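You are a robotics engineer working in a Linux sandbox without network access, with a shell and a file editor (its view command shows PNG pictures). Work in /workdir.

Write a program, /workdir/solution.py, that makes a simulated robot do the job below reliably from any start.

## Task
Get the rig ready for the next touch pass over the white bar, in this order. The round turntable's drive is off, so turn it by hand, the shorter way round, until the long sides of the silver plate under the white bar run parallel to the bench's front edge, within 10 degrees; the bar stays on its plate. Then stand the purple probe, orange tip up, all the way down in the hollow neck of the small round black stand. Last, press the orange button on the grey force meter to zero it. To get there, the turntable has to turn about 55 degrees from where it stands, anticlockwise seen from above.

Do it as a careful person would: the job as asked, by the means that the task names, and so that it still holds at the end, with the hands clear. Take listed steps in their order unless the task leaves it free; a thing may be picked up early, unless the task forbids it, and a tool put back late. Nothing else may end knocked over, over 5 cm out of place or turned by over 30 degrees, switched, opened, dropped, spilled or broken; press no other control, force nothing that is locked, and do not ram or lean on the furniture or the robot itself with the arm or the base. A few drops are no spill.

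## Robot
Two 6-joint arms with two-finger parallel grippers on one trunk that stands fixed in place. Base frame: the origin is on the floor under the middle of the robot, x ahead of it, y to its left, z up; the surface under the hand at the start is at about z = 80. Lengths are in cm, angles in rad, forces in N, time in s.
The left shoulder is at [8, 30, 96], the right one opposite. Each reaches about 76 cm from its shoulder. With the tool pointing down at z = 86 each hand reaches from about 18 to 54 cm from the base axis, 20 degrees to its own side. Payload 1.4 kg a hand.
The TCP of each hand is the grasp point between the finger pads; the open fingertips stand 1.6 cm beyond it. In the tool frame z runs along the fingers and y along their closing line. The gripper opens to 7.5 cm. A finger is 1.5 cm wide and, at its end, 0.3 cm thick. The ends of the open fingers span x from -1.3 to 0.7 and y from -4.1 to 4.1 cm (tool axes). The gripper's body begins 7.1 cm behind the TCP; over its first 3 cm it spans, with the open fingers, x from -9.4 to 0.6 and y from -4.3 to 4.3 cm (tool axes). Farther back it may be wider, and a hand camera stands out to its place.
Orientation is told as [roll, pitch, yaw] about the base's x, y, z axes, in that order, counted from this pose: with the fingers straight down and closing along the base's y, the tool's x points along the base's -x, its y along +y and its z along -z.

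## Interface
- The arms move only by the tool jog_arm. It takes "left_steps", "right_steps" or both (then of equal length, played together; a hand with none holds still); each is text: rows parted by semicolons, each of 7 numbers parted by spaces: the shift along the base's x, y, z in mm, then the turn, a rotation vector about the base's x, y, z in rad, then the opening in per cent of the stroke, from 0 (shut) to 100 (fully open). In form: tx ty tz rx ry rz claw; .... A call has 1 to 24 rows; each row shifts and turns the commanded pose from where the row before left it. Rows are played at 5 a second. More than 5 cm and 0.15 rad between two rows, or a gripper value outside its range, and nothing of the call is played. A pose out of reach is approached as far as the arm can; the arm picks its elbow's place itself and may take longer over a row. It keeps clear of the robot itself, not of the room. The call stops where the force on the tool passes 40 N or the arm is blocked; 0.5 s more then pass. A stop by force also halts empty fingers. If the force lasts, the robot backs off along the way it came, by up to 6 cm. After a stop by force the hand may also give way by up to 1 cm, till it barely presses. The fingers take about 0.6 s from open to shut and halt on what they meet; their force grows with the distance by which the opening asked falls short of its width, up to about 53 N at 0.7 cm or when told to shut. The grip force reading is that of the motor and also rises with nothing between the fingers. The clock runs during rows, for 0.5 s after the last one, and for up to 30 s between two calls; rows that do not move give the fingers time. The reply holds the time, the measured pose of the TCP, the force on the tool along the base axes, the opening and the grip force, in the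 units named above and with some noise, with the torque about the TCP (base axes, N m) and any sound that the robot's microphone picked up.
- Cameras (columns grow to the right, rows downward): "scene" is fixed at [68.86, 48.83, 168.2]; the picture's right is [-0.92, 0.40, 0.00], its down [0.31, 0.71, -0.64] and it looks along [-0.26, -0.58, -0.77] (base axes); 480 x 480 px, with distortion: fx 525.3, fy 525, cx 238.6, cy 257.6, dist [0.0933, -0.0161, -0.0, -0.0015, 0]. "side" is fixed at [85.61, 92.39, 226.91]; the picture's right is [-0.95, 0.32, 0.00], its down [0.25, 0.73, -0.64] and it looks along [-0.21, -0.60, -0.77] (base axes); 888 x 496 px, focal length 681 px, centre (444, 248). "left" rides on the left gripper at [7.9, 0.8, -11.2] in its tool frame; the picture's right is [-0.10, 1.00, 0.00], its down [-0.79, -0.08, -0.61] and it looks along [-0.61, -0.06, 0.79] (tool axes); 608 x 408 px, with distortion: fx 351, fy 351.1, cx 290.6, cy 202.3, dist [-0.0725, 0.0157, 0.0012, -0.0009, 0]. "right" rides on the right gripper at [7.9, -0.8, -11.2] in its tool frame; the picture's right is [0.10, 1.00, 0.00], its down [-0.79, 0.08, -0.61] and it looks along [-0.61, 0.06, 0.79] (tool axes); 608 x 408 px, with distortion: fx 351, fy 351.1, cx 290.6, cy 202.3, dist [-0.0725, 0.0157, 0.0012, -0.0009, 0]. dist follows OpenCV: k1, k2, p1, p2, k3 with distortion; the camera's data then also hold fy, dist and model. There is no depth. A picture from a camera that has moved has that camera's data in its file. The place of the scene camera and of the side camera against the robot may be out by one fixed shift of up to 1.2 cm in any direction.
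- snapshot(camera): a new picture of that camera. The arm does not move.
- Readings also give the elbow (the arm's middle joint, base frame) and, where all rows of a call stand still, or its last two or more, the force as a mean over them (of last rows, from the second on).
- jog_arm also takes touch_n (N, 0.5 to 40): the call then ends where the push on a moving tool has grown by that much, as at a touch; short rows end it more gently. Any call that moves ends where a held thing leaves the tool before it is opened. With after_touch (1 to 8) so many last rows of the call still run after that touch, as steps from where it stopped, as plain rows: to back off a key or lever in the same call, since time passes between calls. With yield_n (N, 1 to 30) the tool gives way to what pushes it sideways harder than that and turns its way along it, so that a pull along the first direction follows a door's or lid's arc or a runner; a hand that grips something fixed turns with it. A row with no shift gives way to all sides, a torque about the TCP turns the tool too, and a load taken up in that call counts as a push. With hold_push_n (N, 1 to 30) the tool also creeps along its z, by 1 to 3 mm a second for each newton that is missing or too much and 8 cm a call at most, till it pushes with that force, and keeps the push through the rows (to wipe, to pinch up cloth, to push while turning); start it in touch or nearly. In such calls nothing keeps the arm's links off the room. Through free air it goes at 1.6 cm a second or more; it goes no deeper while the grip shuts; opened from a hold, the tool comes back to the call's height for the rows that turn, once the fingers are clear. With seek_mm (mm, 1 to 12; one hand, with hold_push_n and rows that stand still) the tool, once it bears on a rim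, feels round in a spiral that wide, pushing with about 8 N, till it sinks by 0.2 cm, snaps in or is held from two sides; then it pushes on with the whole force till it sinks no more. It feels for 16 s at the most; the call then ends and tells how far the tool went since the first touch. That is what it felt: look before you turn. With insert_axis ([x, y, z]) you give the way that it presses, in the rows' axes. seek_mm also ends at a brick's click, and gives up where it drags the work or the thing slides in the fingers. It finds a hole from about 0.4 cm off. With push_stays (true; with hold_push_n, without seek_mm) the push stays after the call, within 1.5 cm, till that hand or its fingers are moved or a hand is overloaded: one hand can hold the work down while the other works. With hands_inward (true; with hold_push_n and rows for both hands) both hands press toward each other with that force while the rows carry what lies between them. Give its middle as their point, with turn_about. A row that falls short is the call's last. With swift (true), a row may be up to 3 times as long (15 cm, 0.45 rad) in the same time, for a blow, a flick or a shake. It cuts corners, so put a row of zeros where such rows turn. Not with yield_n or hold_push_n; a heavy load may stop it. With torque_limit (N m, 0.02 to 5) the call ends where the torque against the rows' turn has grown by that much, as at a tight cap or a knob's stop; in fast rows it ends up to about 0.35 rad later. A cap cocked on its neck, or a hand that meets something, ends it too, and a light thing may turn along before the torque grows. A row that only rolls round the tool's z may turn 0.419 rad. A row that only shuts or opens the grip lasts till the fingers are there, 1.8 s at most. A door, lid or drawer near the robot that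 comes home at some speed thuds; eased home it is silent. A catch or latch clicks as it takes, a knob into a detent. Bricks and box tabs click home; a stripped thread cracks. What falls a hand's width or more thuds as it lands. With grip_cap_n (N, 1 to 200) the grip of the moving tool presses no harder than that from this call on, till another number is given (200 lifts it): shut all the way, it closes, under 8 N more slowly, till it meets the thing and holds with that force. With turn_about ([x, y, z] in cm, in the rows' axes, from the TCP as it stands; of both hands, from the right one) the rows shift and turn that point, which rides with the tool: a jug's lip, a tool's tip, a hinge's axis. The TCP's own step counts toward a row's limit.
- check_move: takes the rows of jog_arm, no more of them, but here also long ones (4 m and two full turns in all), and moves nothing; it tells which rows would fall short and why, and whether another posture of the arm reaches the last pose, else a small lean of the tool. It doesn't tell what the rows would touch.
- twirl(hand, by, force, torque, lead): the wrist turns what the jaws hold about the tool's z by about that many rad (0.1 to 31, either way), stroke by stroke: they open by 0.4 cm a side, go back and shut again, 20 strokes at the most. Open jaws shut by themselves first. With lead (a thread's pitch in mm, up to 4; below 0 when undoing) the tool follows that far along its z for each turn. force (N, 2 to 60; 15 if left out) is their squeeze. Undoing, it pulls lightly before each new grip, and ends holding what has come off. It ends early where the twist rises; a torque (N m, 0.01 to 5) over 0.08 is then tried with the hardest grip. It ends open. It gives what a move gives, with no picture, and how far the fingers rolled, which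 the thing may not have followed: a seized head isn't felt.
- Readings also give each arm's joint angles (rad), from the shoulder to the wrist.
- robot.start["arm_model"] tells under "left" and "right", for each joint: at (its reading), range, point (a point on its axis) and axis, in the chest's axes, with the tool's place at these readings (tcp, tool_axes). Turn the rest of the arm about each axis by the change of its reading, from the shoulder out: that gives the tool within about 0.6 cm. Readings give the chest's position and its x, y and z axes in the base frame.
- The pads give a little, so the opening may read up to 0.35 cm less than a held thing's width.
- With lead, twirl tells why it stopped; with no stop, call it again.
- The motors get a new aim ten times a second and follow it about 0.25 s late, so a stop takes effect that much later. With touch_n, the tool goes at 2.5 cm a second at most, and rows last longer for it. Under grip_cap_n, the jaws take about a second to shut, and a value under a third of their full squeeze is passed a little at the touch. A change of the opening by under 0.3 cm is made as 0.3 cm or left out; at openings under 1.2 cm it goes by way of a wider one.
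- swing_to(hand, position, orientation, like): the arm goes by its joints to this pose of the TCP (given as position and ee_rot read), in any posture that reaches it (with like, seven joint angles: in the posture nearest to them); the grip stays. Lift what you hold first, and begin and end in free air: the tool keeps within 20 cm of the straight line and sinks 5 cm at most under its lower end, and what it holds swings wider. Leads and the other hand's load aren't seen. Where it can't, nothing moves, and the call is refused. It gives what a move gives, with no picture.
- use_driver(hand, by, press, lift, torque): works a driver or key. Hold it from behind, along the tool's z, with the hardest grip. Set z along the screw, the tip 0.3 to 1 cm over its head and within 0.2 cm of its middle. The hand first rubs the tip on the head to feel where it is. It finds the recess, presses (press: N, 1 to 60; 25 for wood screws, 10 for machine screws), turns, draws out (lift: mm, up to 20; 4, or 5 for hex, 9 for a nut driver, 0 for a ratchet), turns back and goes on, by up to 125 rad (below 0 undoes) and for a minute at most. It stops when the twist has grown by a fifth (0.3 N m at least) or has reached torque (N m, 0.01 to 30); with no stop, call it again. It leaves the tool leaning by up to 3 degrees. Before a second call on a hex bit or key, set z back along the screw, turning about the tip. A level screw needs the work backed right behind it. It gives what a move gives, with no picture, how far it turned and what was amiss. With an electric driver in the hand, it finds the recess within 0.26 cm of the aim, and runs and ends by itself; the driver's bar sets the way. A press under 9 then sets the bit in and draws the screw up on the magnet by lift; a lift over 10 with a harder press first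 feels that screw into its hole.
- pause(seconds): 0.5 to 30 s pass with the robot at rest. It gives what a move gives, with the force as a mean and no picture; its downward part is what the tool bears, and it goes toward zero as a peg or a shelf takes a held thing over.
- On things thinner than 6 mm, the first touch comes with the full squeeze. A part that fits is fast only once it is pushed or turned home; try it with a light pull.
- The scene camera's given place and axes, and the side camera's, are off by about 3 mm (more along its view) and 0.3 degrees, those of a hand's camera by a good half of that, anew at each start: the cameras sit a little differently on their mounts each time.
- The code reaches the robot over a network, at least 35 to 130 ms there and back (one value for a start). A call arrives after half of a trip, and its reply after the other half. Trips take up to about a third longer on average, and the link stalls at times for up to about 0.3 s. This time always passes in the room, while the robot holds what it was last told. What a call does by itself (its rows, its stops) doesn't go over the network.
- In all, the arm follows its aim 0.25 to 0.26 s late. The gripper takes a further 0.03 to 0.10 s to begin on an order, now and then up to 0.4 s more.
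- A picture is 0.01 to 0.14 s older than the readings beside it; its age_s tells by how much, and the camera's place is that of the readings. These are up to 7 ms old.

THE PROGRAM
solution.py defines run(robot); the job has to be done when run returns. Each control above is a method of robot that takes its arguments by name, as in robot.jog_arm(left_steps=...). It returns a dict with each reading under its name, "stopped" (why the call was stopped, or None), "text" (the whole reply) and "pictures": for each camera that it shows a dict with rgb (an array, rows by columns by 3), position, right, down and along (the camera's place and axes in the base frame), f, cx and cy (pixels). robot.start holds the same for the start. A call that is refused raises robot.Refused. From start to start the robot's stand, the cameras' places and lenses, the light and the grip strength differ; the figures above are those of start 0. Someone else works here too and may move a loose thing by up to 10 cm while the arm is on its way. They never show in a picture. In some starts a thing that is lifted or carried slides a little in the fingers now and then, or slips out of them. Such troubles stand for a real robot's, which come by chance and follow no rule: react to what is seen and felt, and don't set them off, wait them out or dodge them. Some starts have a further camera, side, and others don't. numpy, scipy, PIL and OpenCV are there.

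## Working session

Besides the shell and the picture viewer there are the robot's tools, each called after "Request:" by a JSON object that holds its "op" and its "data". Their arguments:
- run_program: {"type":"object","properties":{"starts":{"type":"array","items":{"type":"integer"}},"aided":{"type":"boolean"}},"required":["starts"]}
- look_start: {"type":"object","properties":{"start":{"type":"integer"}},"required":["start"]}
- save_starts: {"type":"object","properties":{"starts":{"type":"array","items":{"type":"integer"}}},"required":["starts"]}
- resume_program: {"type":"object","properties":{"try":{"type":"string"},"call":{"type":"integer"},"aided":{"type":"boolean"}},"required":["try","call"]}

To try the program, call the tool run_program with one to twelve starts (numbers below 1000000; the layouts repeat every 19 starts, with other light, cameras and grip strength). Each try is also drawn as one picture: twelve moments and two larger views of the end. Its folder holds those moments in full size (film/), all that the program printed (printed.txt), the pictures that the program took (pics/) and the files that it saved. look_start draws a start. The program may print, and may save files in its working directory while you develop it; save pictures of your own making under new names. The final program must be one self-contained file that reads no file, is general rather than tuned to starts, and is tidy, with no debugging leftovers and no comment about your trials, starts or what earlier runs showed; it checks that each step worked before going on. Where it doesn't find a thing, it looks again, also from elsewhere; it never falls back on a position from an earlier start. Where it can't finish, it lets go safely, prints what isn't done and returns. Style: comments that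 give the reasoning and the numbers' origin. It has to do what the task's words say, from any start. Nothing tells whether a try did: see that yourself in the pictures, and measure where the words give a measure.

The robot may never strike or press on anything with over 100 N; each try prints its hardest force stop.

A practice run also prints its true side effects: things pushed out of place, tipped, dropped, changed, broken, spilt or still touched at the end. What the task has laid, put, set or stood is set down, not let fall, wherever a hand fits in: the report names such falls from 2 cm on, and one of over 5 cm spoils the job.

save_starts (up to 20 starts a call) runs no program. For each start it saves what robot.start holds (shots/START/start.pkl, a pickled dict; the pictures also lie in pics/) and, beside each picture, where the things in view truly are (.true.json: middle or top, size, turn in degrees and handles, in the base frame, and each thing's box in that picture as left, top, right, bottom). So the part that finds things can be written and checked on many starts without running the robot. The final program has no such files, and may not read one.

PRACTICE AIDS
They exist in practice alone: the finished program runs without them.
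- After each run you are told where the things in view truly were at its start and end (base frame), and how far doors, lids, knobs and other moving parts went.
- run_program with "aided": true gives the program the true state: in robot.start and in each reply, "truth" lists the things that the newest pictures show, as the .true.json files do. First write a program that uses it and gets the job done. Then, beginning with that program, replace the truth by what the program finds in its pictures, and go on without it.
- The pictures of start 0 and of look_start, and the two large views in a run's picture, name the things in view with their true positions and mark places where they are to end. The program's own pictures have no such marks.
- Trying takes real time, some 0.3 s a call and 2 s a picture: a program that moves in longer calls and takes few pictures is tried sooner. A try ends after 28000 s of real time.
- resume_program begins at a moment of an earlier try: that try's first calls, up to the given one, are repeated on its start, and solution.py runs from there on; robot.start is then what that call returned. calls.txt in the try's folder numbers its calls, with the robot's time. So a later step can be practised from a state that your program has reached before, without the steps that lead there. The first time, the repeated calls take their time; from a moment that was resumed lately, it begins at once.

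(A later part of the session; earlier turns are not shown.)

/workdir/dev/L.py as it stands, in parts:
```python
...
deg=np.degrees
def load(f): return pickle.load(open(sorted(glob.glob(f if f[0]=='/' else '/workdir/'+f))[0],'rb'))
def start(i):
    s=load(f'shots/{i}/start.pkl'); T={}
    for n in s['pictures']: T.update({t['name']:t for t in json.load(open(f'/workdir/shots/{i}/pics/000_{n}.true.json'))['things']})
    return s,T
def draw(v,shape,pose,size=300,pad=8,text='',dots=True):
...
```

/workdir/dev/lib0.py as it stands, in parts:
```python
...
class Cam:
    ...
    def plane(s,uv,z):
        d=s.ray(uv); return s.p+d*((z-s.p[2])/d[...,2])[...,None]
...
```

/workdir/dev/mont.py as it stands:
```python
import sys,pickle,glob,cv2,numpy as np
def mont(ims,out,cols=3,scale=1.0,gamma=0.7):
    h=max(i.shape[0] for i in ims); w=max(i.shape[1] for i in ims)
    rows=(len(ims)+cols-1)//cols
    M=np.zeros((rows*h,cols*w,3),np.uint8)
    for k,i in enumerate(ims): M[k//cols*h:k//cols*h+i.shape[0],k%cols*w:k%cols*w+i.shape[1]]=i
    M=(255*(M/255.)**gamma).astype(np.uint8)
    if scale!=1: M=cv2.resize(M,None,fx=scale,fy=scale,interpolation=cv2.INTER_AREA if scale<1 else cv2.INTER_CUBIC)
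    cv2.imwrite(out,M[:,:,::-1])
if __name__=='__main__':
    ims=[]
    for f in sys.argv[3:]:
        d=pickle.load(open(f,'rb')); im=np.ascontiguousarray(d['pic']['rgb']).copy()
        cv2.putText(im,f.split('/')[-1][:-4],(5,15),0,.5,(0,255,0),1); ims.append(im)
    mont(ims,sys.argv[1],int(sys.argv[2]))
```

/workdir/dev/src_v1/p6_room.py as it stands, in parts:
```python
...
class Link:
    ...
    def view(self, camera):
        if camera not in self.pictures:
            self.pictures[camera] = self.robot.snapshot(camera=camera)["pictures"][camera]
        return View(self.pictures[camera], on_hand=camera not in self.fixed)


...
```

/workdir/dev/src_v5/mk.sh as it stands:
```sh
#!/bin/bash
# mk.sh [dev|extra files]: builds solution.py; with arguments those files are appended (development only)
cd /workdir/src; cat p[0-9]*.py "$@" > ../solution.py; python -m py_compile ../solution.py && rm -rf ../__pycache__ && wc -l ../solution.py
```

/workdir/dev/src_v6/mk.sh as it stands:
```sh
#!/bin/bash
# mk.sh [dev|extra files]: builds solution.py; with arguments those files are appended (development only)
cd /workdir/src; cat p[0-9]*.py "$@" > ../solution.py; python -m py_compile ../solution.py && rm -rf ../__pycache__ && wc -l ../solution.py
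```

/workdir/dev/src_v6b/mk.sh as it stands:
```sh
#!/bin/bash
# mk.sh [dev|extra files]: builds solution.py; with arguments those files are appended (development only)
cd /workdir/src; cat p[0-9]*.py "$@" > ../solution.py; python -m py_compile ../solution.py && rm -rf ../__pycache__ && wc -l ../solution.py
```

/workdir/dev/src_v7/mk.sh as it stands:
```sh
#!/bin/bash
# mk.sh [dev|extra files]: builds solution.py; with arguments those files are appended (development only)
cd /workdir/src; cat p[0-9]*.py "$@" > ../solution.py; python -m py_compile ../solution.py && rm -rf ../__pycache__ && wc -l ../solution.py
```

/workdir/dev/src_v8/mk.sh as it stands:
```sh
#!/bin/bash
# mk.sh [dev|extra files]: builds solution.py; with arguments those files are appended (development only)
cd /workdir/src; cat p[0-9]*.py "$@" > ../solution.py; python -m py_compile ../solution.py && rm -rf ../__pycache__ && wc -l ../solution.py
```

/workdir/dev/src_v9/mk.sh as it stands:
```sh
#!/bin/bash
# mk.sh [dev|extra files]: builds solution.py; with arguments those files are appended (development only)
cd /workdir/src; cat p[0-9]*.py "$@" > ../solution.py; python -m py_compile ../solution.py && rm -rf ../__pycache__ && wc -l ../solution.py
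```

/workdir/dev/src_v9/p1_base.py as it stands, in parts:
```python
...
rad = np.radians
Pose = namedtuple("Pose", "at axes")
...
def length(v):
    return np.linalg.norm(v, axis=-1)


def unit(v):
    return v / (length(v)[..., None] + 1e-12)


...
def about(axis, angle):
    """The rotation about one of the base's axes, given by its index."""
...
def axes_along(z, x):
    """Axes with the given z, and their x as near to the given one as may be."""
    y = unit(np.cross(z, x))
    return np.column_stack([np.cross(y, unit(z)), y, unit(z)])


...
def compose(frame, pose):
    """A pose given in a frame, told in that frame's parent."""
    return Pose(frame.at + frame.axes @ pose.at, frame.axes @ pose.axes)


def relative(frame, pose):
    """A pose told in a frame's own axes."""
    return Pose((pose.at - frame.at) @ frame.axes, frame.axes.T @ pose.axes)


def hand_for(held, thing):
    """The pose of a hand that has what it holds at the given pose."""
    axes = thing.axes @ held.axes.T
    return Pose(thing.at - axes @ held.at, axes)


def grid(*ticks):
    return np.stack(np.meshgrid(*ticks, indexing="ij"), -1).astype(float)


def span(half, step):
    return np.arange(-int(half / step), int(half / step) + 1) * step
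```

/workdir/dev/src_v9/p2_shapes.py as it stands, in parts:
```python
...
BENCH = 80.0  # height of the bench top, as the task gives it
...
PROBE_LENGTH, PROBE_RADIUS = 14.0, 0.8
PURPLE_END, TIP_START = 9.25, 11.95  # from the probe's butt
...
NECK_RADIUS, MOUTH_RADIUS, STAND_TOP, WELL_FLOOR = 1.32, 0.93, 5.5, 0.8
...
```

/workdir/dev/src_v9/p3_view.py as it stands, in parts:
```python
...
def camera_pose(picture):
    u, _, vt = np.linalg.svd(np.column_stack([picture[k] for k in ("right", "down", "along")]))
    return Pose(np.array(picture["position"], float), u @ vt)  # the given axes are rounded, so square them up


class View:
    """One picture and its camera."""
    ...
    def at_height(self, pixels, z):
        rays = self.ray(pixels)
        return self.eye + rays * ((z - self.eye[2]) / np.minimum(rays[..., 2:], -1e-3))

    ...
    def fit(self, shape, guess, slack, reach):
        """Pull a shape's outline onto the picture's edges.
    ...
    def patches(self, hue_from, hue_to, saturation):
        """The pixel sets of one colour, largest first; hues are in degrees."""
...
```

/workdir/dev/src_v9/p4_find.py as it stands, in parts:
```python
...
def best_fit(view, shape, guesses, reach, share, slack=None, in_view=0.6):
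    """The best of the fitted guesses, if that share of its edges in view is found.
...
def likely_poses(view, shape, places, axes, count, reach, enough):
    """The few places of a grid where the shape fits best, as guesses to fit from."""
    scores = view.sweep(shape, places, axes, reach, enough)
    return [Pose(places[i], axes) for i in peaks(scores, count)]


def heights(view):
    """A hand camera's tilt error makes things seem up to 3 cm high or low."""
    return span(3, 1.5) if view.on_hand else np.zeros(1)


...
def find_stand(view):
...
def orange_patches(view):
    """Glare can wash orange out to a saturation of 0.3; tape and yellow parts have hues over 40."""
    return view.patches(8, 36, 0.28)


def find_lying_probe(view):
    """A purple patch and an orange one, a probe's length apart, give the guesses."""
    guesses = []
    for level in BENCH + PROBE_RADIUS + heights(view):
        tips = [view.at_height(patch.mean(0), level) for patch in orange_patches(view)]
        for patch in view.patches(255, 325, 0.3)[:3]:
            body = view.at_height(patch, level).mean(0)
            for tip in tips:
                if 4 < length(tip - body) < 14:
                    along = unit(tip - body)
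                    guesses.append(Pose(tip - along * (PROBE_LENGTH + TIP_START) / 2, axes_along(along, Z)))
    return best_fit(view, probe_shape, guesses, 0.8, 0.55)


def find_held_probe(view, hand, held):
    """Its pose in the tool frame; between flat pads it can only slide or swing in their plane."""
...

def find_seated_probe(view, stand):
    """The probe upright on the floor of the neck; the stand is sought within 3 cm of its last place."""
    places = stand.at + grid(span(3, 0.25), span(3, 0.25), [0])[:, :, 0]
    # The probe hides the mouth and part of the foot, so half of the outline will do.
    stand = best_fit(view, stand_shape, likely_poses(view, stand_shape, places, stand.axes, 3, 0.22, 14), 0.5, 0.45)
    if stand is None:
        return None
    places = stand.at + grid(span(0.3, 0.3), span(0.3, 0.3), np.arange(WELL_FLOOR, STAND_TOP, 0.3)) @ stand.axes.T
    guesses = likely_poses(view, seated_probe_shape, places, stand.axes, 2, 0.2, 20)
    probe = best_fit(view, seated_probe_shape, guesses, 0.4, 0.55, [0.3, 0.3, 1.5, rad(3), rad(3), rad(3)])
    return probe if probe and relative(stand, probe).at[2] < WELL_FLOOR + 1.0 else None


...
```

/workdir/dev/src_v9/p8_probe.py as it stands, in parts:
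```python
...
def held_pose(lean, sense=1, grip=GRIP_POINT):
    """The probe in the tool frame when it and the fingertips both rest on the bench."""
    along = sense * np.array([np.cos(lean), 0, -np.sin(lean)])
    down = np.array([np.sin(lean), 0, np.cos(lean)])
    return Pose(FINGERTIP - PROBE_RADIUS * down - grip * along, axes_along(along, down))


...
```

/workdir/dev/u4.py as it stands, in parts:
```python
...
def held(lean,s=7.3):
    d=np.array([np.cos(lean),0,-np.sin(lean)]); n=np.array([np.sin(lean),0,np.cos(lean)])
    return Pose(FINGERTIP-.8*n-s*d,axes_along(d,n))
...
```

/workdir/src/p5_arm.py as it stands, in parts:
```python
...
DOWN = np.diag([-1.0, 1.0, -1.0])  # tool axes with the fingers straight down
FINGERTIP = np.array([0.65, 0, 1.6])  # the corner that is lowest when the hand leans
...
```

```bash
cd /workdir; cat dev/L.py; cat dev/show.py; ls dev src/x; cat runs/050_start3002/pics/091_right.json
```

```text
# loads the src parts plus dev helpers
import glob as _g, pickle, json, sys, time
for _f in sorted(_g.glob('/workdir/src/p*.py')): exec(compile(open(_f).read(),_f,'exec'),globals())
from mont import mont
import glob
np.set_printoptions(precision=2,suppress=True,linewidth=170)
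deg=np.degrees
def load(f): return pickle.load(open(sorted(glob.glob(f if f[0]=='/' else '/workdir/'+f))[0],'rb'))
def start(i):
    s=load(f'shots/{i}/start.pkl'); T={}
    for n in s['pictures']: T.update({t['name']:t for t in json.load(open(f'/workdir/shots/{i}/pics/000_{n}.true.json'))['things']})
    return s,T
def draw(v,shape,pose,size=300,pad=8,text='',dots=True):
    P,N,l,s=v.edges(shape,pose); uv=v.project(P); off,st=v.nearest_edges(P,N,l,s,2); seen=v.shows(P)
    u=uv[seen] if seen.any() else uv
    lo,hi=u.min(0)-pad,u.max(0)+pad; k=(hi-lo).max()/size; o=(lo+hi)/2-k*size/2
    im=cv2.warpAffine(np.clip(v.rgb,0,255).astype(np.uint8),np.array([[k,0,o[0]],[0,k,o[1]]]),(size,size),flags=cv2.WARP_INVERSE_MAP|cv2.INTER_CUBIC)
    if dots:
      for p,a,b,c in zip((uv-o)/k,off,st,seen):
        if np.abs(p).max()<5000: cv2.circle(im,tuple(np.round(p).astype(int)),1,(0,0,255) if not c else (0,255,0) if abs(a)<1 and b>4.8 else (255,0,0),-1)
    cv2.putText(im,text,(3,12),0,.42,(0,255,255),1); return im
def fit_dims(items,shape,names,rounds=8,widths=(3,2)):
    "items: [view,pose,slack]; names: (global name, index or None)"
    G=globals()
    def get(): return np.array([G[n] if i is None else G[n][i] for n,i in names],float)
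    def put(x):
        for (n,i),a in zip(names,x):
            if i is None: G[n]=a
            else: t=list(G[n]); t[i]=a; G[n]=tuple(t)
    for r in range(rounds):
        x=get(); H=np.eye(len(x))*10; g=np.zeros(len(x))
        for it in items:
            v,guess,slack=it[:3]; pose=it[3] if len(it)>3 else guess
            pose=Pose(pose.at,pose.axes); m=v.fit(shape,pose,slack,.05); pose=m.pose; it[3:]=[pose,m]
            P,N,l,s=v.edges(shape,pose); off,st=v.nearest_edges(P,N,l,s,widths[0]); sl=N/np.sum(N*N,-1,keepdims=True)
            w=np.clip((st-3)/6,0,1)*v.shows(P)/(1+(off/1.2)**2)**2
            D=[]
            for e in np.eye(len(x))*1e-3: put(x+e); D.append(np.sum((v.edges(shape,pose)[0]-P)*sl,1)/1e-3)
            put(x); D=np.array(D).T; J=np.c_[sl,np.cross(P-pose.at,sl)]
            A=J.T@(w[:,None]*J)+np.diag(np.array(slack,float)**-2); B=J.T@(w[:,None]*D)
            H+=D.T@(w[:,None]*D)-B.T@np.linalg.solve(A,B); g+=D.T@(w*off)-B.T@np.linalg.solve(A,J.T@(w*off))
        put(x+np.linalg.solve(H,g))
    print([(n,i,round(float(a),2)) for (n,i),a in zip(names,get())])
def real(E): return [a[length(E[1])>0] for a in E]
def ms(m): return '%d/%d/%d'%m[1:4]
def runfits(run,name=None):
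    d=sorted(glob.glob('/workdir/runs/%s*'%run))[0]
    for f in load(d+'/fits.pkl'):
        if name and not any(f['name']=='find_'+n for n in name.split(',')): continue
        s=load(d+'/s%s.pkl'%f['tag']); v=View(s['pic'],Pose(*f['cam']) if 'cam' in f else camera_pose(s['pic']),s['cam'] in('left','right'))
        v.clear=np.unpackbits(f['clear'])[:v.clear.size].reshape(v.clear.shape); v.read=s['read']; v.tag=d.split('/')[-1]+' '+f['tag']
        f['args']=[Pose(*a) for a in f['args']]
        yield v,f
def mkview(p,hand=False): return View(p,camera_pose(p),hand)
from L import *
size=int(sys.argv[3]) if len(sys.argv)>3 else 400
ims=[draw(v,globals()[f['best'][0]],Pose(*f['best'][1]),size,text=v.tag+' %d/%d'%f['best'][2][:2]) for r in sys.argv[1].split(',') for v,f in runfits(r,sys.argv[2]) if f['best']]
mont(ims,'/workdir/v/a.png',min(len(ims),1600//size),gamma=.7)
dev:
L.py
base.py
cam.py
e1.py
e2.py
e3.py
e4.py
e5.py
fit.py
ins.py
lagview.py
lib0.py
mk.sh
mont.py
show.py
src_v1
src_v2
src_v3
src_v4
src_v5
src_v6
src_v6b
src_v7
src_v8
src_v9
t1.py
t2.py
t3.py
t4.py
t5.py
t6.py
u1.py
u10.py
u11.py
u12.py
u13.py
u14.py
u15.py
u16.py
u17.py
u18.py
u19.py
u2.py
u20.py
u21.py
u22.py
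u23.py
u24.py
u25.py
u26.py
u27.py
u28.py
u3.py
u4.py
u5.py
u6.py
u7.py
u8.py
u9.py

src/x:
e1.py
e10.py
e2.py
e3.py
e4.py
e5.py
e6.py
e7.py
e8.py
e9.py
hard.py
lag.py
nofixed.py
noside.py
only1.py
{"position": [40.1, -9.27, 110.57], "right": [0.9607, 0.2683, 0.0717], "down": [0.2398, -0.9316, 0.2733], "along": [0.1401, -0.2453, -0.9592], "f": 351.0, "cx": 290.6, "cy": 202.3, "fy": 351.1, "dist": [-0.0725, 0.0157, 0.0012, -0.0009, 0], "model": "radial", "age_s": 0.124}
```

```bash
cd /workdir
cat > solution.py <<'E'
import numpy as np
def run(robot):
    s = robot.start
    print({k: s[k] for k in s if k.startswith('right_') and 'joint' not in k})
    r = robot.snapshot(camera='right')
    for x in r.get('truth', []):
        if x['name'] in ('touch probe', 'rubber tip', 'probe stand'): print(x)
    r = robot.pause(seconds=0.5)
    print(r['text'][:1500])
E
```

```text
(no output)
```

Request:
{"op": "resume_program", "data": {"try": "050_start3002", "call": 74, "aided": true}}

```text
start 3002: the program ran to its end; ended at 119 s after 2 calls; force stops 0; side effects: probe/cap is still touched; picture: runs/051_start3002/film.png
truly, at the start (base frame, cm): turntable middle [80.2, -0.3, 90.9], turned to 35.0 degrees (shut 0.0, open 90.0); touch probe middle [43.6, 10.0, 80.8], turned -90.0 degrees; probe stand well top [50.0, -10.0, 80.8], turned -90.0 degrees; tare button middle [67.5, -31.3, 85.2], slid to -0.0 (shut 0.0, open 0.4); rubber tip middle [37.1, 10.0, 80.8], turned -90.0 degrees; probe stand middle [50.0, -10.0, 82.7], turned -90.0 degrees; minus jog button middle [64.2, 31.3, 85.6], slid to -0.0 (shut 0.0, open 0.4); log button middle [63.7, -33.5, 85.2], slid to -0.0 (shut 0.0, open 0.4); plus jog button middle [64.2, 27.3,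 85.6], slid to -0.0 (shut 0.0, open 0.4); sweep button middle [64.2, 35.7, 85.6], slid to -0.0 (shut 0.0, open 0.4); home button middle [64.2, 39.7, 85.6], slid to -0.0 (shut 0.0, open 0.4); meter switch middle [66.3, -26.7, 85.7], turned to 60.0 degrees (shut 0.0, open 60.0); go button middle [64.2, 43.7, 85.6], slid to -0.0 (shut 0.0, open 0.4); clear button middle [67.5, -35.7, 85.2], slid to -0.0 (shut 0.0, open 0.4); unit dial middle [66.3, -40.3, 85.7], turned to -40.0 degrees (shut -40.0, open 40.0); stop knob middle [69.3, 24.9, 87.9], slid to 0.0 (shut 0.0, open 0.8)
truly, at the end (base frame, cm): turntable middle [80.4, 0.0, 90.9], turned to 89.8 degrees (shut 0.0, open 90.0); touch probe middle [41.7, -9.1, 93.5], turned -118.0 degrees; probe stand well top [50.0, -10.0, 80.8], turned -90.0 degrees; tare button middle [67.5, -31.3, 85.2], slid to -0.0 (shut 0.0, open 0.4); rubber tip middle [42.1, -12.6, 99.0], turned -118.0 degrees; probe stand middle [50.0, -10.0, 82.7], turned -90.0 degrees; meter switch middle [66.3, -26.7, 85.7], turned to 60.0 degrees (shut 0.0, open 60.0); log button middle [63.7, -33.5, 85.2], slid to -0.0 (shut 0.0, open 0.4); go button middle [64.2, 43.7, 85.6], slid to -0.0 (shut 0.0, open 0.4); home button middle [64.2, 39.7, 85.6], slid to -0.0 (shut 0.0, open 0.4); sweep button middle [64.2, 35.7, 85.6], slid to -0.0 (shut 0.0, open 0.4); minus jog button middle [64.2, 31.3, 85.6], slid to -0.0 (shut 0.0, open 0.4); plus jog button middle [64.2, 27.3, 85.6], slid to -0.0 (shut 0.0, open 0.4); clear button middle [67.5, -35.7, 85.2], slid to -0.0 (shut 0.0, open 0.4); drive switch middle [68.9, 43.3, 86.1], turned to 0.0 degrees (shut 0.0, open 60.0); speed dial middle [68.9, 37.3, 86.1], turned to 40.0 degrees (shut -40.0,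 open 40.0)
truly, parts that move: turntable turns from 0 (shut) to 90 (open) degrees: 35 at the start, 32.8 to 89.8 on the way, 89.8 at the end; tare button slides from 0 (shut) to 4 (open) mm: -0 at the start, -0 to -0 on the way, -0 at the end; minus jog button slides from 0 (shut) to 4 (open) mm: -0 at the start, -0 to -0 on the way, -0 at the end; log button slides from 0 (shut) to 4 (open) mm: -0 at the start, -0 to -0 on the way, -0 at the end; plus jog button slides from 0 (shut) to 4 (open) mm: -0 at the start, -0 to -0 on the way, -0 at the end; sweep button slides from 0 (shut) to 4 (open) mm: -0 at the start, -0 to -0 on the way, -0 at the end; home button slides from 0 (shut) to 4 (open) mm: -0 at the start, -0 to -0 on the way, -0 at the end; meter switch turns from 0 (shut) to 60 (open) degrees: 60 at the start, 60 to 60 on the way, 60 at the end
{'right_position': [41.9, -12.13, 97.17], 'right_ee_rot': [0.038, 0.386, -1.375], 'right_contact_force': [4.6, 0.6, -0.3], 'right_wrist_torque': [-0.11, -0.07, 0.04], 'right_width': 1.27, 'right_finger_force': 52.9, 'right_elbow': [18.3, -27.5, 120.2]}
{'name': 'touch probe', 'centre': [41.7, -9.1, 93.5], 'size': [1.6, 1.6, 12.8], 'yaw': -118.0, 'tilt': 33, 'foot_top_z': [87.5, 99.5]}
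{'name': 'rubber tip', 'centre': [42.1, -12.6, 99.0], 'size': [1.6, 1.6, 2.2], 'yaw': -118.0, 'tilt': 33, 'foot_top_z': [97.5, 100.5]}
{'name': 'probe stand', 'centre': [50.0, -10.0, 82.7], 'size': [6.8, 6.8, 5.5], 'yaw': -90.0, 'tilt': 0, 'foot_top_z': [80.0, 85.5]}
t: 119.0
left_position: [33.89, 43.8, 98.92]
left_ee_rot: [-0.024, -0.331, 0.464]
left_contact_force: [-0.8, -0.4, -0.7]
left_mean force: [-0.14, -0.49, 0.18]
left_wrist_torque: [-0.03, -0.02, 0.02]
left_width: 0.0
left_finger_force: 38.7
left_joint angles: [-0.473, 0.01, 0.0, 1.775, 1.026, 1.545, -0.009]
left_elbow: [8.03, 30.99, 122.4]
right_position: [41.9, -12.14, 97.17]
right_ee_rot: [0.038, 0.386, -1.375]
right_contact_force: [3.0, 1.0, -0.2]
right_mean force: [3.41, 0.66, -0.67]
right_wrist_torque: [-0.1, -0.04, 0.07]
right_width: 1.27
right_finger_force: 53.5
right_joint angles: [0.201, 0.412, 0.0, 1.475, 1.211, 1.185, 1.593]
right_elbow: [18.3, -27.5, 120.2]
chest position: [-0.0, -0.02, 96.01]
chest axes: [[1.0, 0.0, 0.0], [0.0, 1.0, 0.0], [0.0, 0.0, 1.0]]
```

```bash
cd /workdir; src/mk.sh; cat > dev/u29.py <<'E'
from L import *
import os,collections
n=collections.Counter()
for d in sorted(glob.glob('/workdir/runs/0[3-4]*')):
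    if not os.path.exists(d+'/fits.pkl') or d.split('/')[-1][:3]<'030': continue
    L=open(d+'/log.txt').read().split('\n')
    last=''
    for i,l in enumerate(L):
        if 'find_held_probe' in l:
            n['all']+=1
            if 'None' in l: n['none']+=1; print(d[-14:],l[:110],'| prev:',last[:60])
            else:
                import re
                v=[float(x) for x in re.findall(r'-?\d+\.\d*',l.split(':')[1])[:6]]
                at=np.array(v[:3]); z=np.array(v[3:6]); lean=deg(np.arctan2(-z[2],z[0])); g=-(at-np.array([0,0,1.]))@z
                if abs(g-7.3)>1.5 or not 20<lean<50: n['odd']+=1; print(d[-14:],'lean %.0f grip %.1f'%(lean,g),l[:40],l[-30:],'|',last[:40])
        elif l[:4].strip().isdigit(): last=l
print(n)
E
cd dev; python u29.py | tail -70
```

```text
1503 ../solution.py
ns/030_start17     find_held_probe 186_right: None [33/61 32/61] 0.7s | prev: 185 t222 r run.seat     cmd[-0.15 -0.14 -0.52] est[-0.02  0.
Counter({'all': 474, 'none': 1})
```

```bash
cd /workdir; cat src/x/e8.py src/x/e10.py src/x/only1.py; cat dev/u21.py; cat dev/u28.py; cat dev/u20.py; cat runs/050_start3006/printed.txt; ls runs/050_start3006/pics | tr '\n' ' '
```

```text
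def run(robot):
    room = Room(robot); room.table = locate_table(room); room.stand = room.locate("stand", find_stand, bench_spots(room), 28)
    out = []; arm = None
    for k in range(6):
        try:
            if arm is None or arm.held is None: arm, _, lay = pick_up(room)
            entry = approach_stand(room, arm); room.sunk_at = None
            ok = enter(room, arm, entry, 0); ok2 = ok and seat(room, arm, entry.bearing)
            out.append('%.0f/%.0f:%s' % (np.degrees(entry.bearing), np.degrees(entry.tilt), 'ok' if ok2 else 'NOSEAT' if ok else 'FAIL'))
            _say('RESULT', out[-1])
            arm.rise(depth(room, arm) + 4)
        except Slipped: out.append('slip')
    print(arm.name, *out)
def run(robot):
    rng = np.random.default_rng(int(robot.start['left_position'][1] * 100 + robot.start['right_position'][0] * 1000))
    room = Room(robot); room.table = locate_table(room); room.stand = room.locate("stand", find_stand, bench_spots(room), 28)
    mid = room.stand.at + np.array([-7, 20, .8]); mid[2] = 80.8
    for k in range(6):
        try:
            arm, _, lay = pick_up(room)
            while True:
                entry = approach_stand(room, arm)
                if enter(room, arm, entry, 0) and seat(room, arm, entry.bearing): break
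                arm.rise(depth(room, arm) + 4)
            arm.relax(1); arm.shift(.6 * Z)
            while True:
                mv = rng.uniform(6, 9) * toward(rng.uniform(0, 2 * np.pi)); p = arm.pose
                if arm.ease(shifted(p, mv), shifted(p, mv + 8 * Z)) > .03 and (room.stand.at + mv)[0] > room.table.at[0] - 39: break
            arm.glide(lambda s: shifted(p, s * mv), .5); room.stand = shifted(room.stand, flat(arm.probe.at - room.stand.at)); arm.rise(9)
            best = None
            for _ in range(400):
                al = toward(rng.uniform(0, 2 * np.pi)); m = mid + rng.uniform(3, 10) * toward(rng.uniform(0, 2 * np.pi))
                l = Pose(m - 7 * al, axes_along(al, -Z))
                if min(l.at[0], (m + 7 * al)[0]) > room.table.at[0] - 44 and pick_ease(room, arm, arm.held, l) > .05 and (best is None or al[0] > best.axes[0, 2]) and _ < 60 + 340 * (best is None): best = l
            lay_down(room, arm, best); break
        except Slipped: pass
    room.park(arm); room.stand = room.sunk_at = None
    for a in room.arms: a.offsets[:] = 0; a.base = a.told_base
    _say('RESULT set up', mv, best.at, np.degrees(heading(best.axes[:, 2])))
    real, done = room.locate, set()
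    def stale(name, *a):
        r = real(name, *a)
        if name not in done: done.add(name); r = shifted(r, rng.uniform(5, 9) * toward(rng.uniform(np.pi / 2, 3 * np.pi / 2))); _say('RESULT stale', name, r.at)
        return r
    room.locate = stale
    try: stand_probe(room); print('ok')
    except Failed as e: print('FAILED', e)
    for a in room.arms: room.park(a)

STEPS = STEPS[:1]
from L import *
from multiprocessing import Pool
S=start(0)[0]
class R: start=S
def case(k):
    rng=np.random.default_rng(k); o=np.array([[0,0],[0,5],[-5,5],[-5,10]][k%4]+[0],float)
    room=Room(R)
    for arm in room.arms:
        arm.offsets[3:]=rad(rng.normal(0,2.5,3)); arm.learn(Pose(np.zeros(3),np.eye(3)),UPRIGHT)
    room.table=Pose(np.array([80,0,91.])+o,about(2,rad(90)))
    st=np.array([50,-10,80.])+o; mid=np.array([43,10,80.8])+o; a=np.pi
    mv=rng.uniform(4,10)*toward(rng.uniform(0,2*np.pi))
    kind='stand' if k//4%2 else 'probe'
    if kind=='stand': st=st+mv
    else: mid=mid+mv; a+=rng.uniform(-np.pi,np.pi) if k//8%2 else rng.uniform(-.5,.5)
    room.stand=Pose(st,np.eye(3)); al=toward(a); probe=Pose(mid-7*al,axes_along(al,Z)); t=time.time()
    try:
        g=plan_grasp(room,probe); t=time.time()-t
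        if g.lay: 
            g2=plan_grasp(room,g.lay); r='relay %s>%s%s'%(g.arm.name[0],g2.arm.name[0],' AGAIN' if g2.lay else ''); g=g2
        else: r='direct '+g.arm.name[0]
        e=plan_entry(room,g.arm,g.held); r+=' tilt %.0f'%deg(e.tilt) if e else ' NOENTRY'
    except Failed as f: r='FAIL '+str(f); t=time.time()-t
    return kind,r,st[:2].round(0),mid[:2].round(0),round(deg(wrap(a))),t
if __name__=='__main__':
    with Pool(8) as p: res=p.map(case,range(320))
    from collections import Counter
    for k,n in sorted(Counter((r[0],r[1]) for r in res).items()): print(k,n)
    for r in res:
        if 'FAIL' in r[1] or 'AGAIN' in r[1] or 'NOENTRY' in r[1]: print(*r[:5])
    print('time',max(r[5] for r in res))
from L import *
from multiprocessing import Pool
S=start(0)[0]
class R: start=S
def case(k):
    rng=np.random.default_rng(k); o=np.array([[0,0],[0,5],[-5,5],[-5,10]][k%4]+[0],float)
    room=Room(R)
    for arm in room.arms:
        arm.offsets[3:]=rad(rng.normal(0,2.5,3)); arm.learn(Pose(np.zeros(3),np.eye(3)),UPRIGHT)
    room.table=Pose(np.array([80,0,91.])+o,about(2,rad(90)))
    st=np.array([50,-10,80.])+o
    while True:
        mid=st+.8*Z+rng.uniform(4,14)*toward(rng.uniform(0,2*np.pi)); a=rng.uniform(-np.pi,np.pi); al=toward(a)
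        pts=mid+np.linspace(-7,7,29)[:,None]*al; d=length(flat(pts-st)).min()
        if d>4.1 and pts[:,0].max()<59+o[0]: break
    room.stand=Pose(st,np.eye(3)); probe=Pose(mid-7*al,axes_along(al,Z)); t=time.time()
    try:
        g=plan_grasp(room,probe); r='relay' if g.lay else 'direct'
    except Failed as f: r='FAIL '+str(f)
    return r,k%4,(mid-st)[:2].round(0),round(deg(wrap(a))),round(d,1),relative(probe,room.stand).at.round(0)[1:],time.time()-t
if __name__=='__main__':
    with Pool(2) as p: res=p.map(case,range(int(sys.argv[1])))
    from collections import Counter
    print(Counter(r[0] for r in res))
    for r in res:
        if 'FAIL' in r[0]: print(*r[1:6])
    print('time',max(r[-1] for r in res))
import re,sys,glob,numpy as np
for d in sorted(sum([glob.glob('/workdir/runs/%s*'%r) for r in sys.argv[1].split(',')],[]),key=lambda d:(d.split('_')[0],int(d.split('start')[-1]))):
    L=open(d+'/log.txt').read().split('\n'); t='\n'.join(L)
    b=[m for l in L if 'pick_up' in l for m in re.findall(r'butt \[(.*?)\] tilt 90 dir (-?\d+)',l)]
    seen=[];
    for p,a in b:
        p=np.array(p.split(),float)[:2]
        if not seen or np.abs(seen[-1][0]-p).max()>1.5: seen.append((p,a))
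    st=[]
    for m in re.findall(r' st \[(.*?)\]',t):
        p=np.array(m.split(','),float)
        if not st or np.abs(st[-1]-p).max()>2: st.append(p)
    held=re.findall(r'find_held_probe \S+ \[(.*?)\] z\[(.*?)\]',t)
    H=np.array([np.array((a+' '+z).split(),float) for a,z in held]) if held else np.zeros((1,6))
    ent=len(re.findall('find_mouth',t)); arms=''.join(re.findall(r' (\w) pick_up.grip +n4 .* w1\.[3-5]',t))
    print(d.split('/')[-1],'side' if glob.glob(d+'/s*_side.pkl') else '-','probe',' '.join('%s/%s'%(p.round(0),a) for p,a in seen),'stand',*[p.round(0) for p in st],'picks',arms,'slips',t.count('left the tool'),'stops',t.count('STOP')-t.count('left the tool'),'entries',ent,'None',re.findall(r'find_(\w+) \S+ None',t),'slide %.1f'%np.ptp(H[:,[0,2]],axis=0).max(), 'drags',len(re.findall('drag_disc.grip',t)),'press',len(re.findall('zero_meter.grip',t)))
Done: plate parallel to the front edge, probe in its stand, meter zeroed.
000_left.json 000_left.png 000_right.json 000_right.png 000_scene.json 000_scene.png 000_side.json 000_side.png 004_right.json 004_right.png 008_left.json 008_left.png 027_scene.json 027_scene.png 029_scene.json 029_scene.png 031_scene.json 031_scene.png 033_scene.json 033_scene.png 040_scene.json 040_scene.png 041_side.json 041_side.png 045_scene.json 045_scene.png 050_right.json 050_right.png 053_right.json 053_right.png 070_right.json 070_right.png 073_right.json 073_right.png 077_right.json 077_right.png 099_right.json 099_right.png 111_right.json 111_right.png 112_scene.json 112_scene.png 119_right.json 119_right.png 121_right.json 121_right.png 140_scene.json 140_scene.png 141_right.json 141_right.png 
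```

```bash
cd /workdir; cat > dev/u30.py <<'E'
from L import *
import os
from PIL import Image
def pic(run,tag):
    p=json.load(open(f'/workdir/runs/{run}/pics/{tag}.json')); p['rgb']=np.array(Image.open(f'/workdir/runs/{run}/pics/{tag}.png').convert('RGB')); return p
if __name__=='__main__':
  run='050_start3002'; S=start(0)[0]
  p0=pic(run,'000_right'); mount=relative(Pose(np.array(S['right_position']),Rotation.from_euler('xyz',S['right_ee_rot']).as_matrix()@DOWN),camera_pose(S['pictures']['right']))
  for r,tag in [(run,'088_right'),('050_start3006','070_right'),('050_start3006','073_right')]:
    p=pic(r,tag); cam=camera_pose(p); hand=hand_for(mount,cam); v=View(p,cam,True)
    h=find_held_probe(v,hand,held_pose(rad(35)))
    z=h.axes[:,2]; print(tag,h.at,z,'lean %.0f'%deg(np.arctan2(-z[2],z[0])),'corner in probe frame',relative(h,Pose(FINGERTIP,np.eye(3))).at)
E
cd dev; python u30.py
cat > u31.py <<'E'
from L import *
import os,re
for d in sorted(glob.glob('/workdir/runs/04[0-7]*')+glob.glob('/workdir/runs/038*')):
    if not os.path.exists(d+'/fits.pkl'): continue
    L=open(d+'/log.txt').read().split('\n'); o=[]; new=False
    for l in L:
        if 'pick_up.grip' in l and re.search(r' w1\.[2-6]',l): new=True
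        if 'left the tool' in l: o.append('SLIP(%s)'%l.split()[3].split('.')[0])
        if 'find_held_probe' in l and new and 'None' not in l:
            v=[float(x) for x in re.findall(r'-?\d+\.\d*',l.split(':')[1])[:6]]; z=np.array(v[3:6]); h=Pose(np.array(v[:3]),axes_along(z,Z)); c=relative(h,Pose(FINGERTIP,np.eye(3))).at
            o.append('%.2f/%.1f'%(c[0],c[2])); new=False
    print(d[-9:].strip('_'),*o,end=' | ')
E
python u31.py
```

```text
088_right [-5.77 -0.05  4.98] [ 0.81  0.01 -0.58] lean 36 corner in probe frame [0.99 0.01 7.19]
070_right [-5.61 -0.08  5.03] [ 0.81 -0.   -0.59] lean 36 corner in probe frame [ 0.89 -0.1   7.09]
073_right [-5.64 -0.1   5.1 ] [ 0.81 -0.   -0.58] lean 36 corner in probe frame [ 0.84 -0.11  7.15]
start500 1.18/7.2 | start501 0.86/7.2 | start502 1.14/7.2 | start503 0.87/7.2 | start504 0.84/7.1 | start505 0.78/7.1 | start506 0.92/7.0 | start507 0.96/7.1 | start508 0.84/7.1 SLIP(approach_stand) 0.75/7.1 | start509 0.96/7.2 | start510 1.23/7.4 | start511 0.81/7.1 | start100 0.88/7.2 | start504 0.86/7.1 | start508 0.72/7.0 | start1009 0.84/7.3 | start1009 | start1009 | 46_start2 | start1012 0.75/7.2 | start1013 0.95/7.3 SLIP(approach_stand) 0.48/7.0 | start1014 SLIP(pick_up) 0.89/7.2 | start1015 0.91/7.1 | start1016 1.07/7.2 | start1017 0.78/7.0 | start1018 0.87/7.1 | start1019 0.84/7.1 | start1020 0.82/7.2 | start1021 0.93/7.1 | start1022 0.89/7.1 | start1023 0.83/7.1 | 
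```

```bash
cd /workdir; python - <<'E'
import re
def sub(f, a, b):
    s = open(f).read(); assert s.count(a) == 1, (f, a, s.count(a)); open(f, 'w').write(s.replace(a, b))
s = open('src/p4_find.py').read()
old = s[s.index('def find_lying_probe'):s.index('def find_seated_probe')]
new = '''def find_lying_probe(view, stand):
    """A purple patch and an orange one, a probe's length apart, give the guesses.

    It may lean on the stand's rim: under 20 degrees it is too short for that, over 55 it topples.
    """
    guesses = []
    marks = np.array([PURPLE_END, TIP_START + PROBE_LENGTH]) / 2  # the patches' middles, from the butt
    slopes = rad([slope for slope in range(-55, 56, 5) if not 0 < abs(slope) < 20])
    pairs = itertools.product(view.patches(255, 325, 0.3)[:3], orange_patches(view))
    for (purple, orange), level, slope in itertools.product(pairs, BENCH + PROBE_RADIUS + heights(view), slopes):
        levels = level + np.sin(slope) * (marks - PROBE_LENGTH * (slope < 0))
        body, tip = view.at_height(np.array([purple.mean(0), orange.mean(0)]), levels[:, None])
        along = unit(tip - body)
        guess = Pose(tip - marks[1] * along, axes_along(along, Z))
        # On the rim its axis passes within 2 cm of the mouth, and the cameras differ by as much again.
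        off_mouth = length(stand.at + STAND_TOP * Z - guess.at - np.arange(PROBE_LENGTH)[:, None] * along).min()
        if 4 < length(tip - body) < 14 and (slope == 0 or off_mouth < 4):
            guesses.append(guess)
    return best_fit(view, probe_shape, guesses, 0.8, 0.55)


def find_held_probe(view, hand, held):
    """Its pose in the tool frame; between flat pads it can only slide or swing in their plane."""
    slack = [1, 1, 1, 0.1, 0.1, 0.1]
    probe = best_fit(view, probe_shape, [compose(hand, held)], 0.3, 0.75, slack)
    if probe is None:
        guesses = []
        pads = hand.at + 0.8 * hand.axes[:, 2]  # halfway to the fingertips
        slides = grid(span(1.25, 0.25), [0], np.arange(-PROBE_LENGTH, 0, 0.25))[:, 0]
        for angle in rad(np.arange(0, 360, 5)):
            axes = hand.axes @ about(1, angle)
            # Seen end-on the outline shrinks to a ring, which any orange blob would fit.
            if abs(unit(view.eye - pads) @ axes[:, 2]) < np.cos(rad(10)):
                guesses += likely_poses(view, probe_shape, pads + slides @ axes.T, axes, 1, 0.15, 20)
        probe = best_fit(view, probe_shape, guesses, 0.3, 0.55, slack)
    if probe is None:
        return None
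    probe = relative(hand, probe)
    return Pose(probe.at, axes_along(probe.axes[:, 2], held.axes[:, 0]))


'''
sub('src/p4_find.py', old, new)
E
cat > dev/u32.py <<'E'
from u30 import *
run='050_start3002'; S=start(0)[0]
mount=relative(Pose(np.array(S['right_position']),Rotation.from_euler('xyz',S['right_ee_rot']).as_matrix()@DOWN),camera_pose(S['pictures']['right']))
ims=[]
for tag in ['088_right','091_right','095_right','111_right']:
    p=pic(run,tag); cam=camera_pose(p); hand=hand_for(mount,cam); v=View(p,cam,True); t=time.time()
    h=find_held_probe(v,hand,held_pose(rad(35)))
    z=h.axes[:,2]; print(tag,h.at,z,'lean %.0f'%deg(np.arctan2(-z[2],z[0])),'corner',relative(h,Pose(FINGERTIP,np.eye(3))).at,compose(hand,h).at+6.4*compose(hand,h).axes[:,2],'%.1fs'%(time.time()-t))
    ims.append(draw(v,probe_shape,compose(hand,h),300,text=tag))
for tag in ['125_right','126_scene','127_side','132_right','133_scene','135_scene']:
    p=pic(run,tag); v=View(p,camera_pose(p),'right' in tag); t=time.time()
    st=find_stand(v); t=time.time()
    h=find_lying_probe(v,Pose(np.array([50,-10,80.]),np.eye(3)))
    print(tag,st and st.at,h and (h.at+6.4*h.axes[:,2],h.axes[:,2]),'%.1fs'%(time.time()-t))
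    if h: ims.append(draw(v,probe_shape,h,300,text=tag))
print('true',[48.4,-4.8,83.7],unit(np.array([.1,-5.8,2.9])))
mont(ims,'/workdir/v/a.png',5,gamma=.7)
E
cd dev; python u32.py
```

```text
088_right [-5.77 -0.05  4.98] [ 0.81  0.01 -0.58] lean 36 corner [0.99 0.01 7.19] [42.02  9.46 85.69] 0.0s
091_right [ 2.66  0.24 10.65] [-0.15 -0.02 -0.99] lean 99 corner [-0.61  0.11  9.26] [41.51 -8.81 93.84] 9.4s
095_right [ 2.65  0.24 10.67] [-0.15 -0.02 -0.99] lean 99 corner [-0.6   0.11  9.27] [48.2  -1.02 92.17] 7.9s
111_right [ 2.61  0.25 10.95] [-0.16 -0.02 -0.99] lean 99 corner [-0.42  0.12  9.55] [48.92 -5.52 88.76] 6.7s
125_right [49.59 -9.85 79.79] (array([47.77, -4.7 , 83.56]), array([ 0.03, -0.88,  0.48])) 2.1s
126_scene [ 49.31 -11.22  80.12] (array([47.82, -5.69, 84.15]), array([-0.01, -0.92,  0.4 ])) 0.2s
127_side [ 49.77 -11.14  80.03] (array([48.07, -5.99, 83.72]), array([-0.01, -0.92,  0.4 ])) 0.2s
132_right [50.48 -9.7  80.53] (array([48.38, -4.81, 84.62]), array([-0.  , -0.87,  0.49])) 1.9s
133_scene [ 49.31 -11.19  80.14] (array([47.85, -5.66, 84.17]), array([-0.  , -0.91,  0.4 ])) 0.3s
135_scene [ 49.3  -11.22  80.12] (array([47.84, -5.66, 84.17]), array([-0.  , -0.91,  0.4 ])) 0.2s
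true [48.4, -4.8, 83.7] [ 0.02 -0.89  0.45]
```

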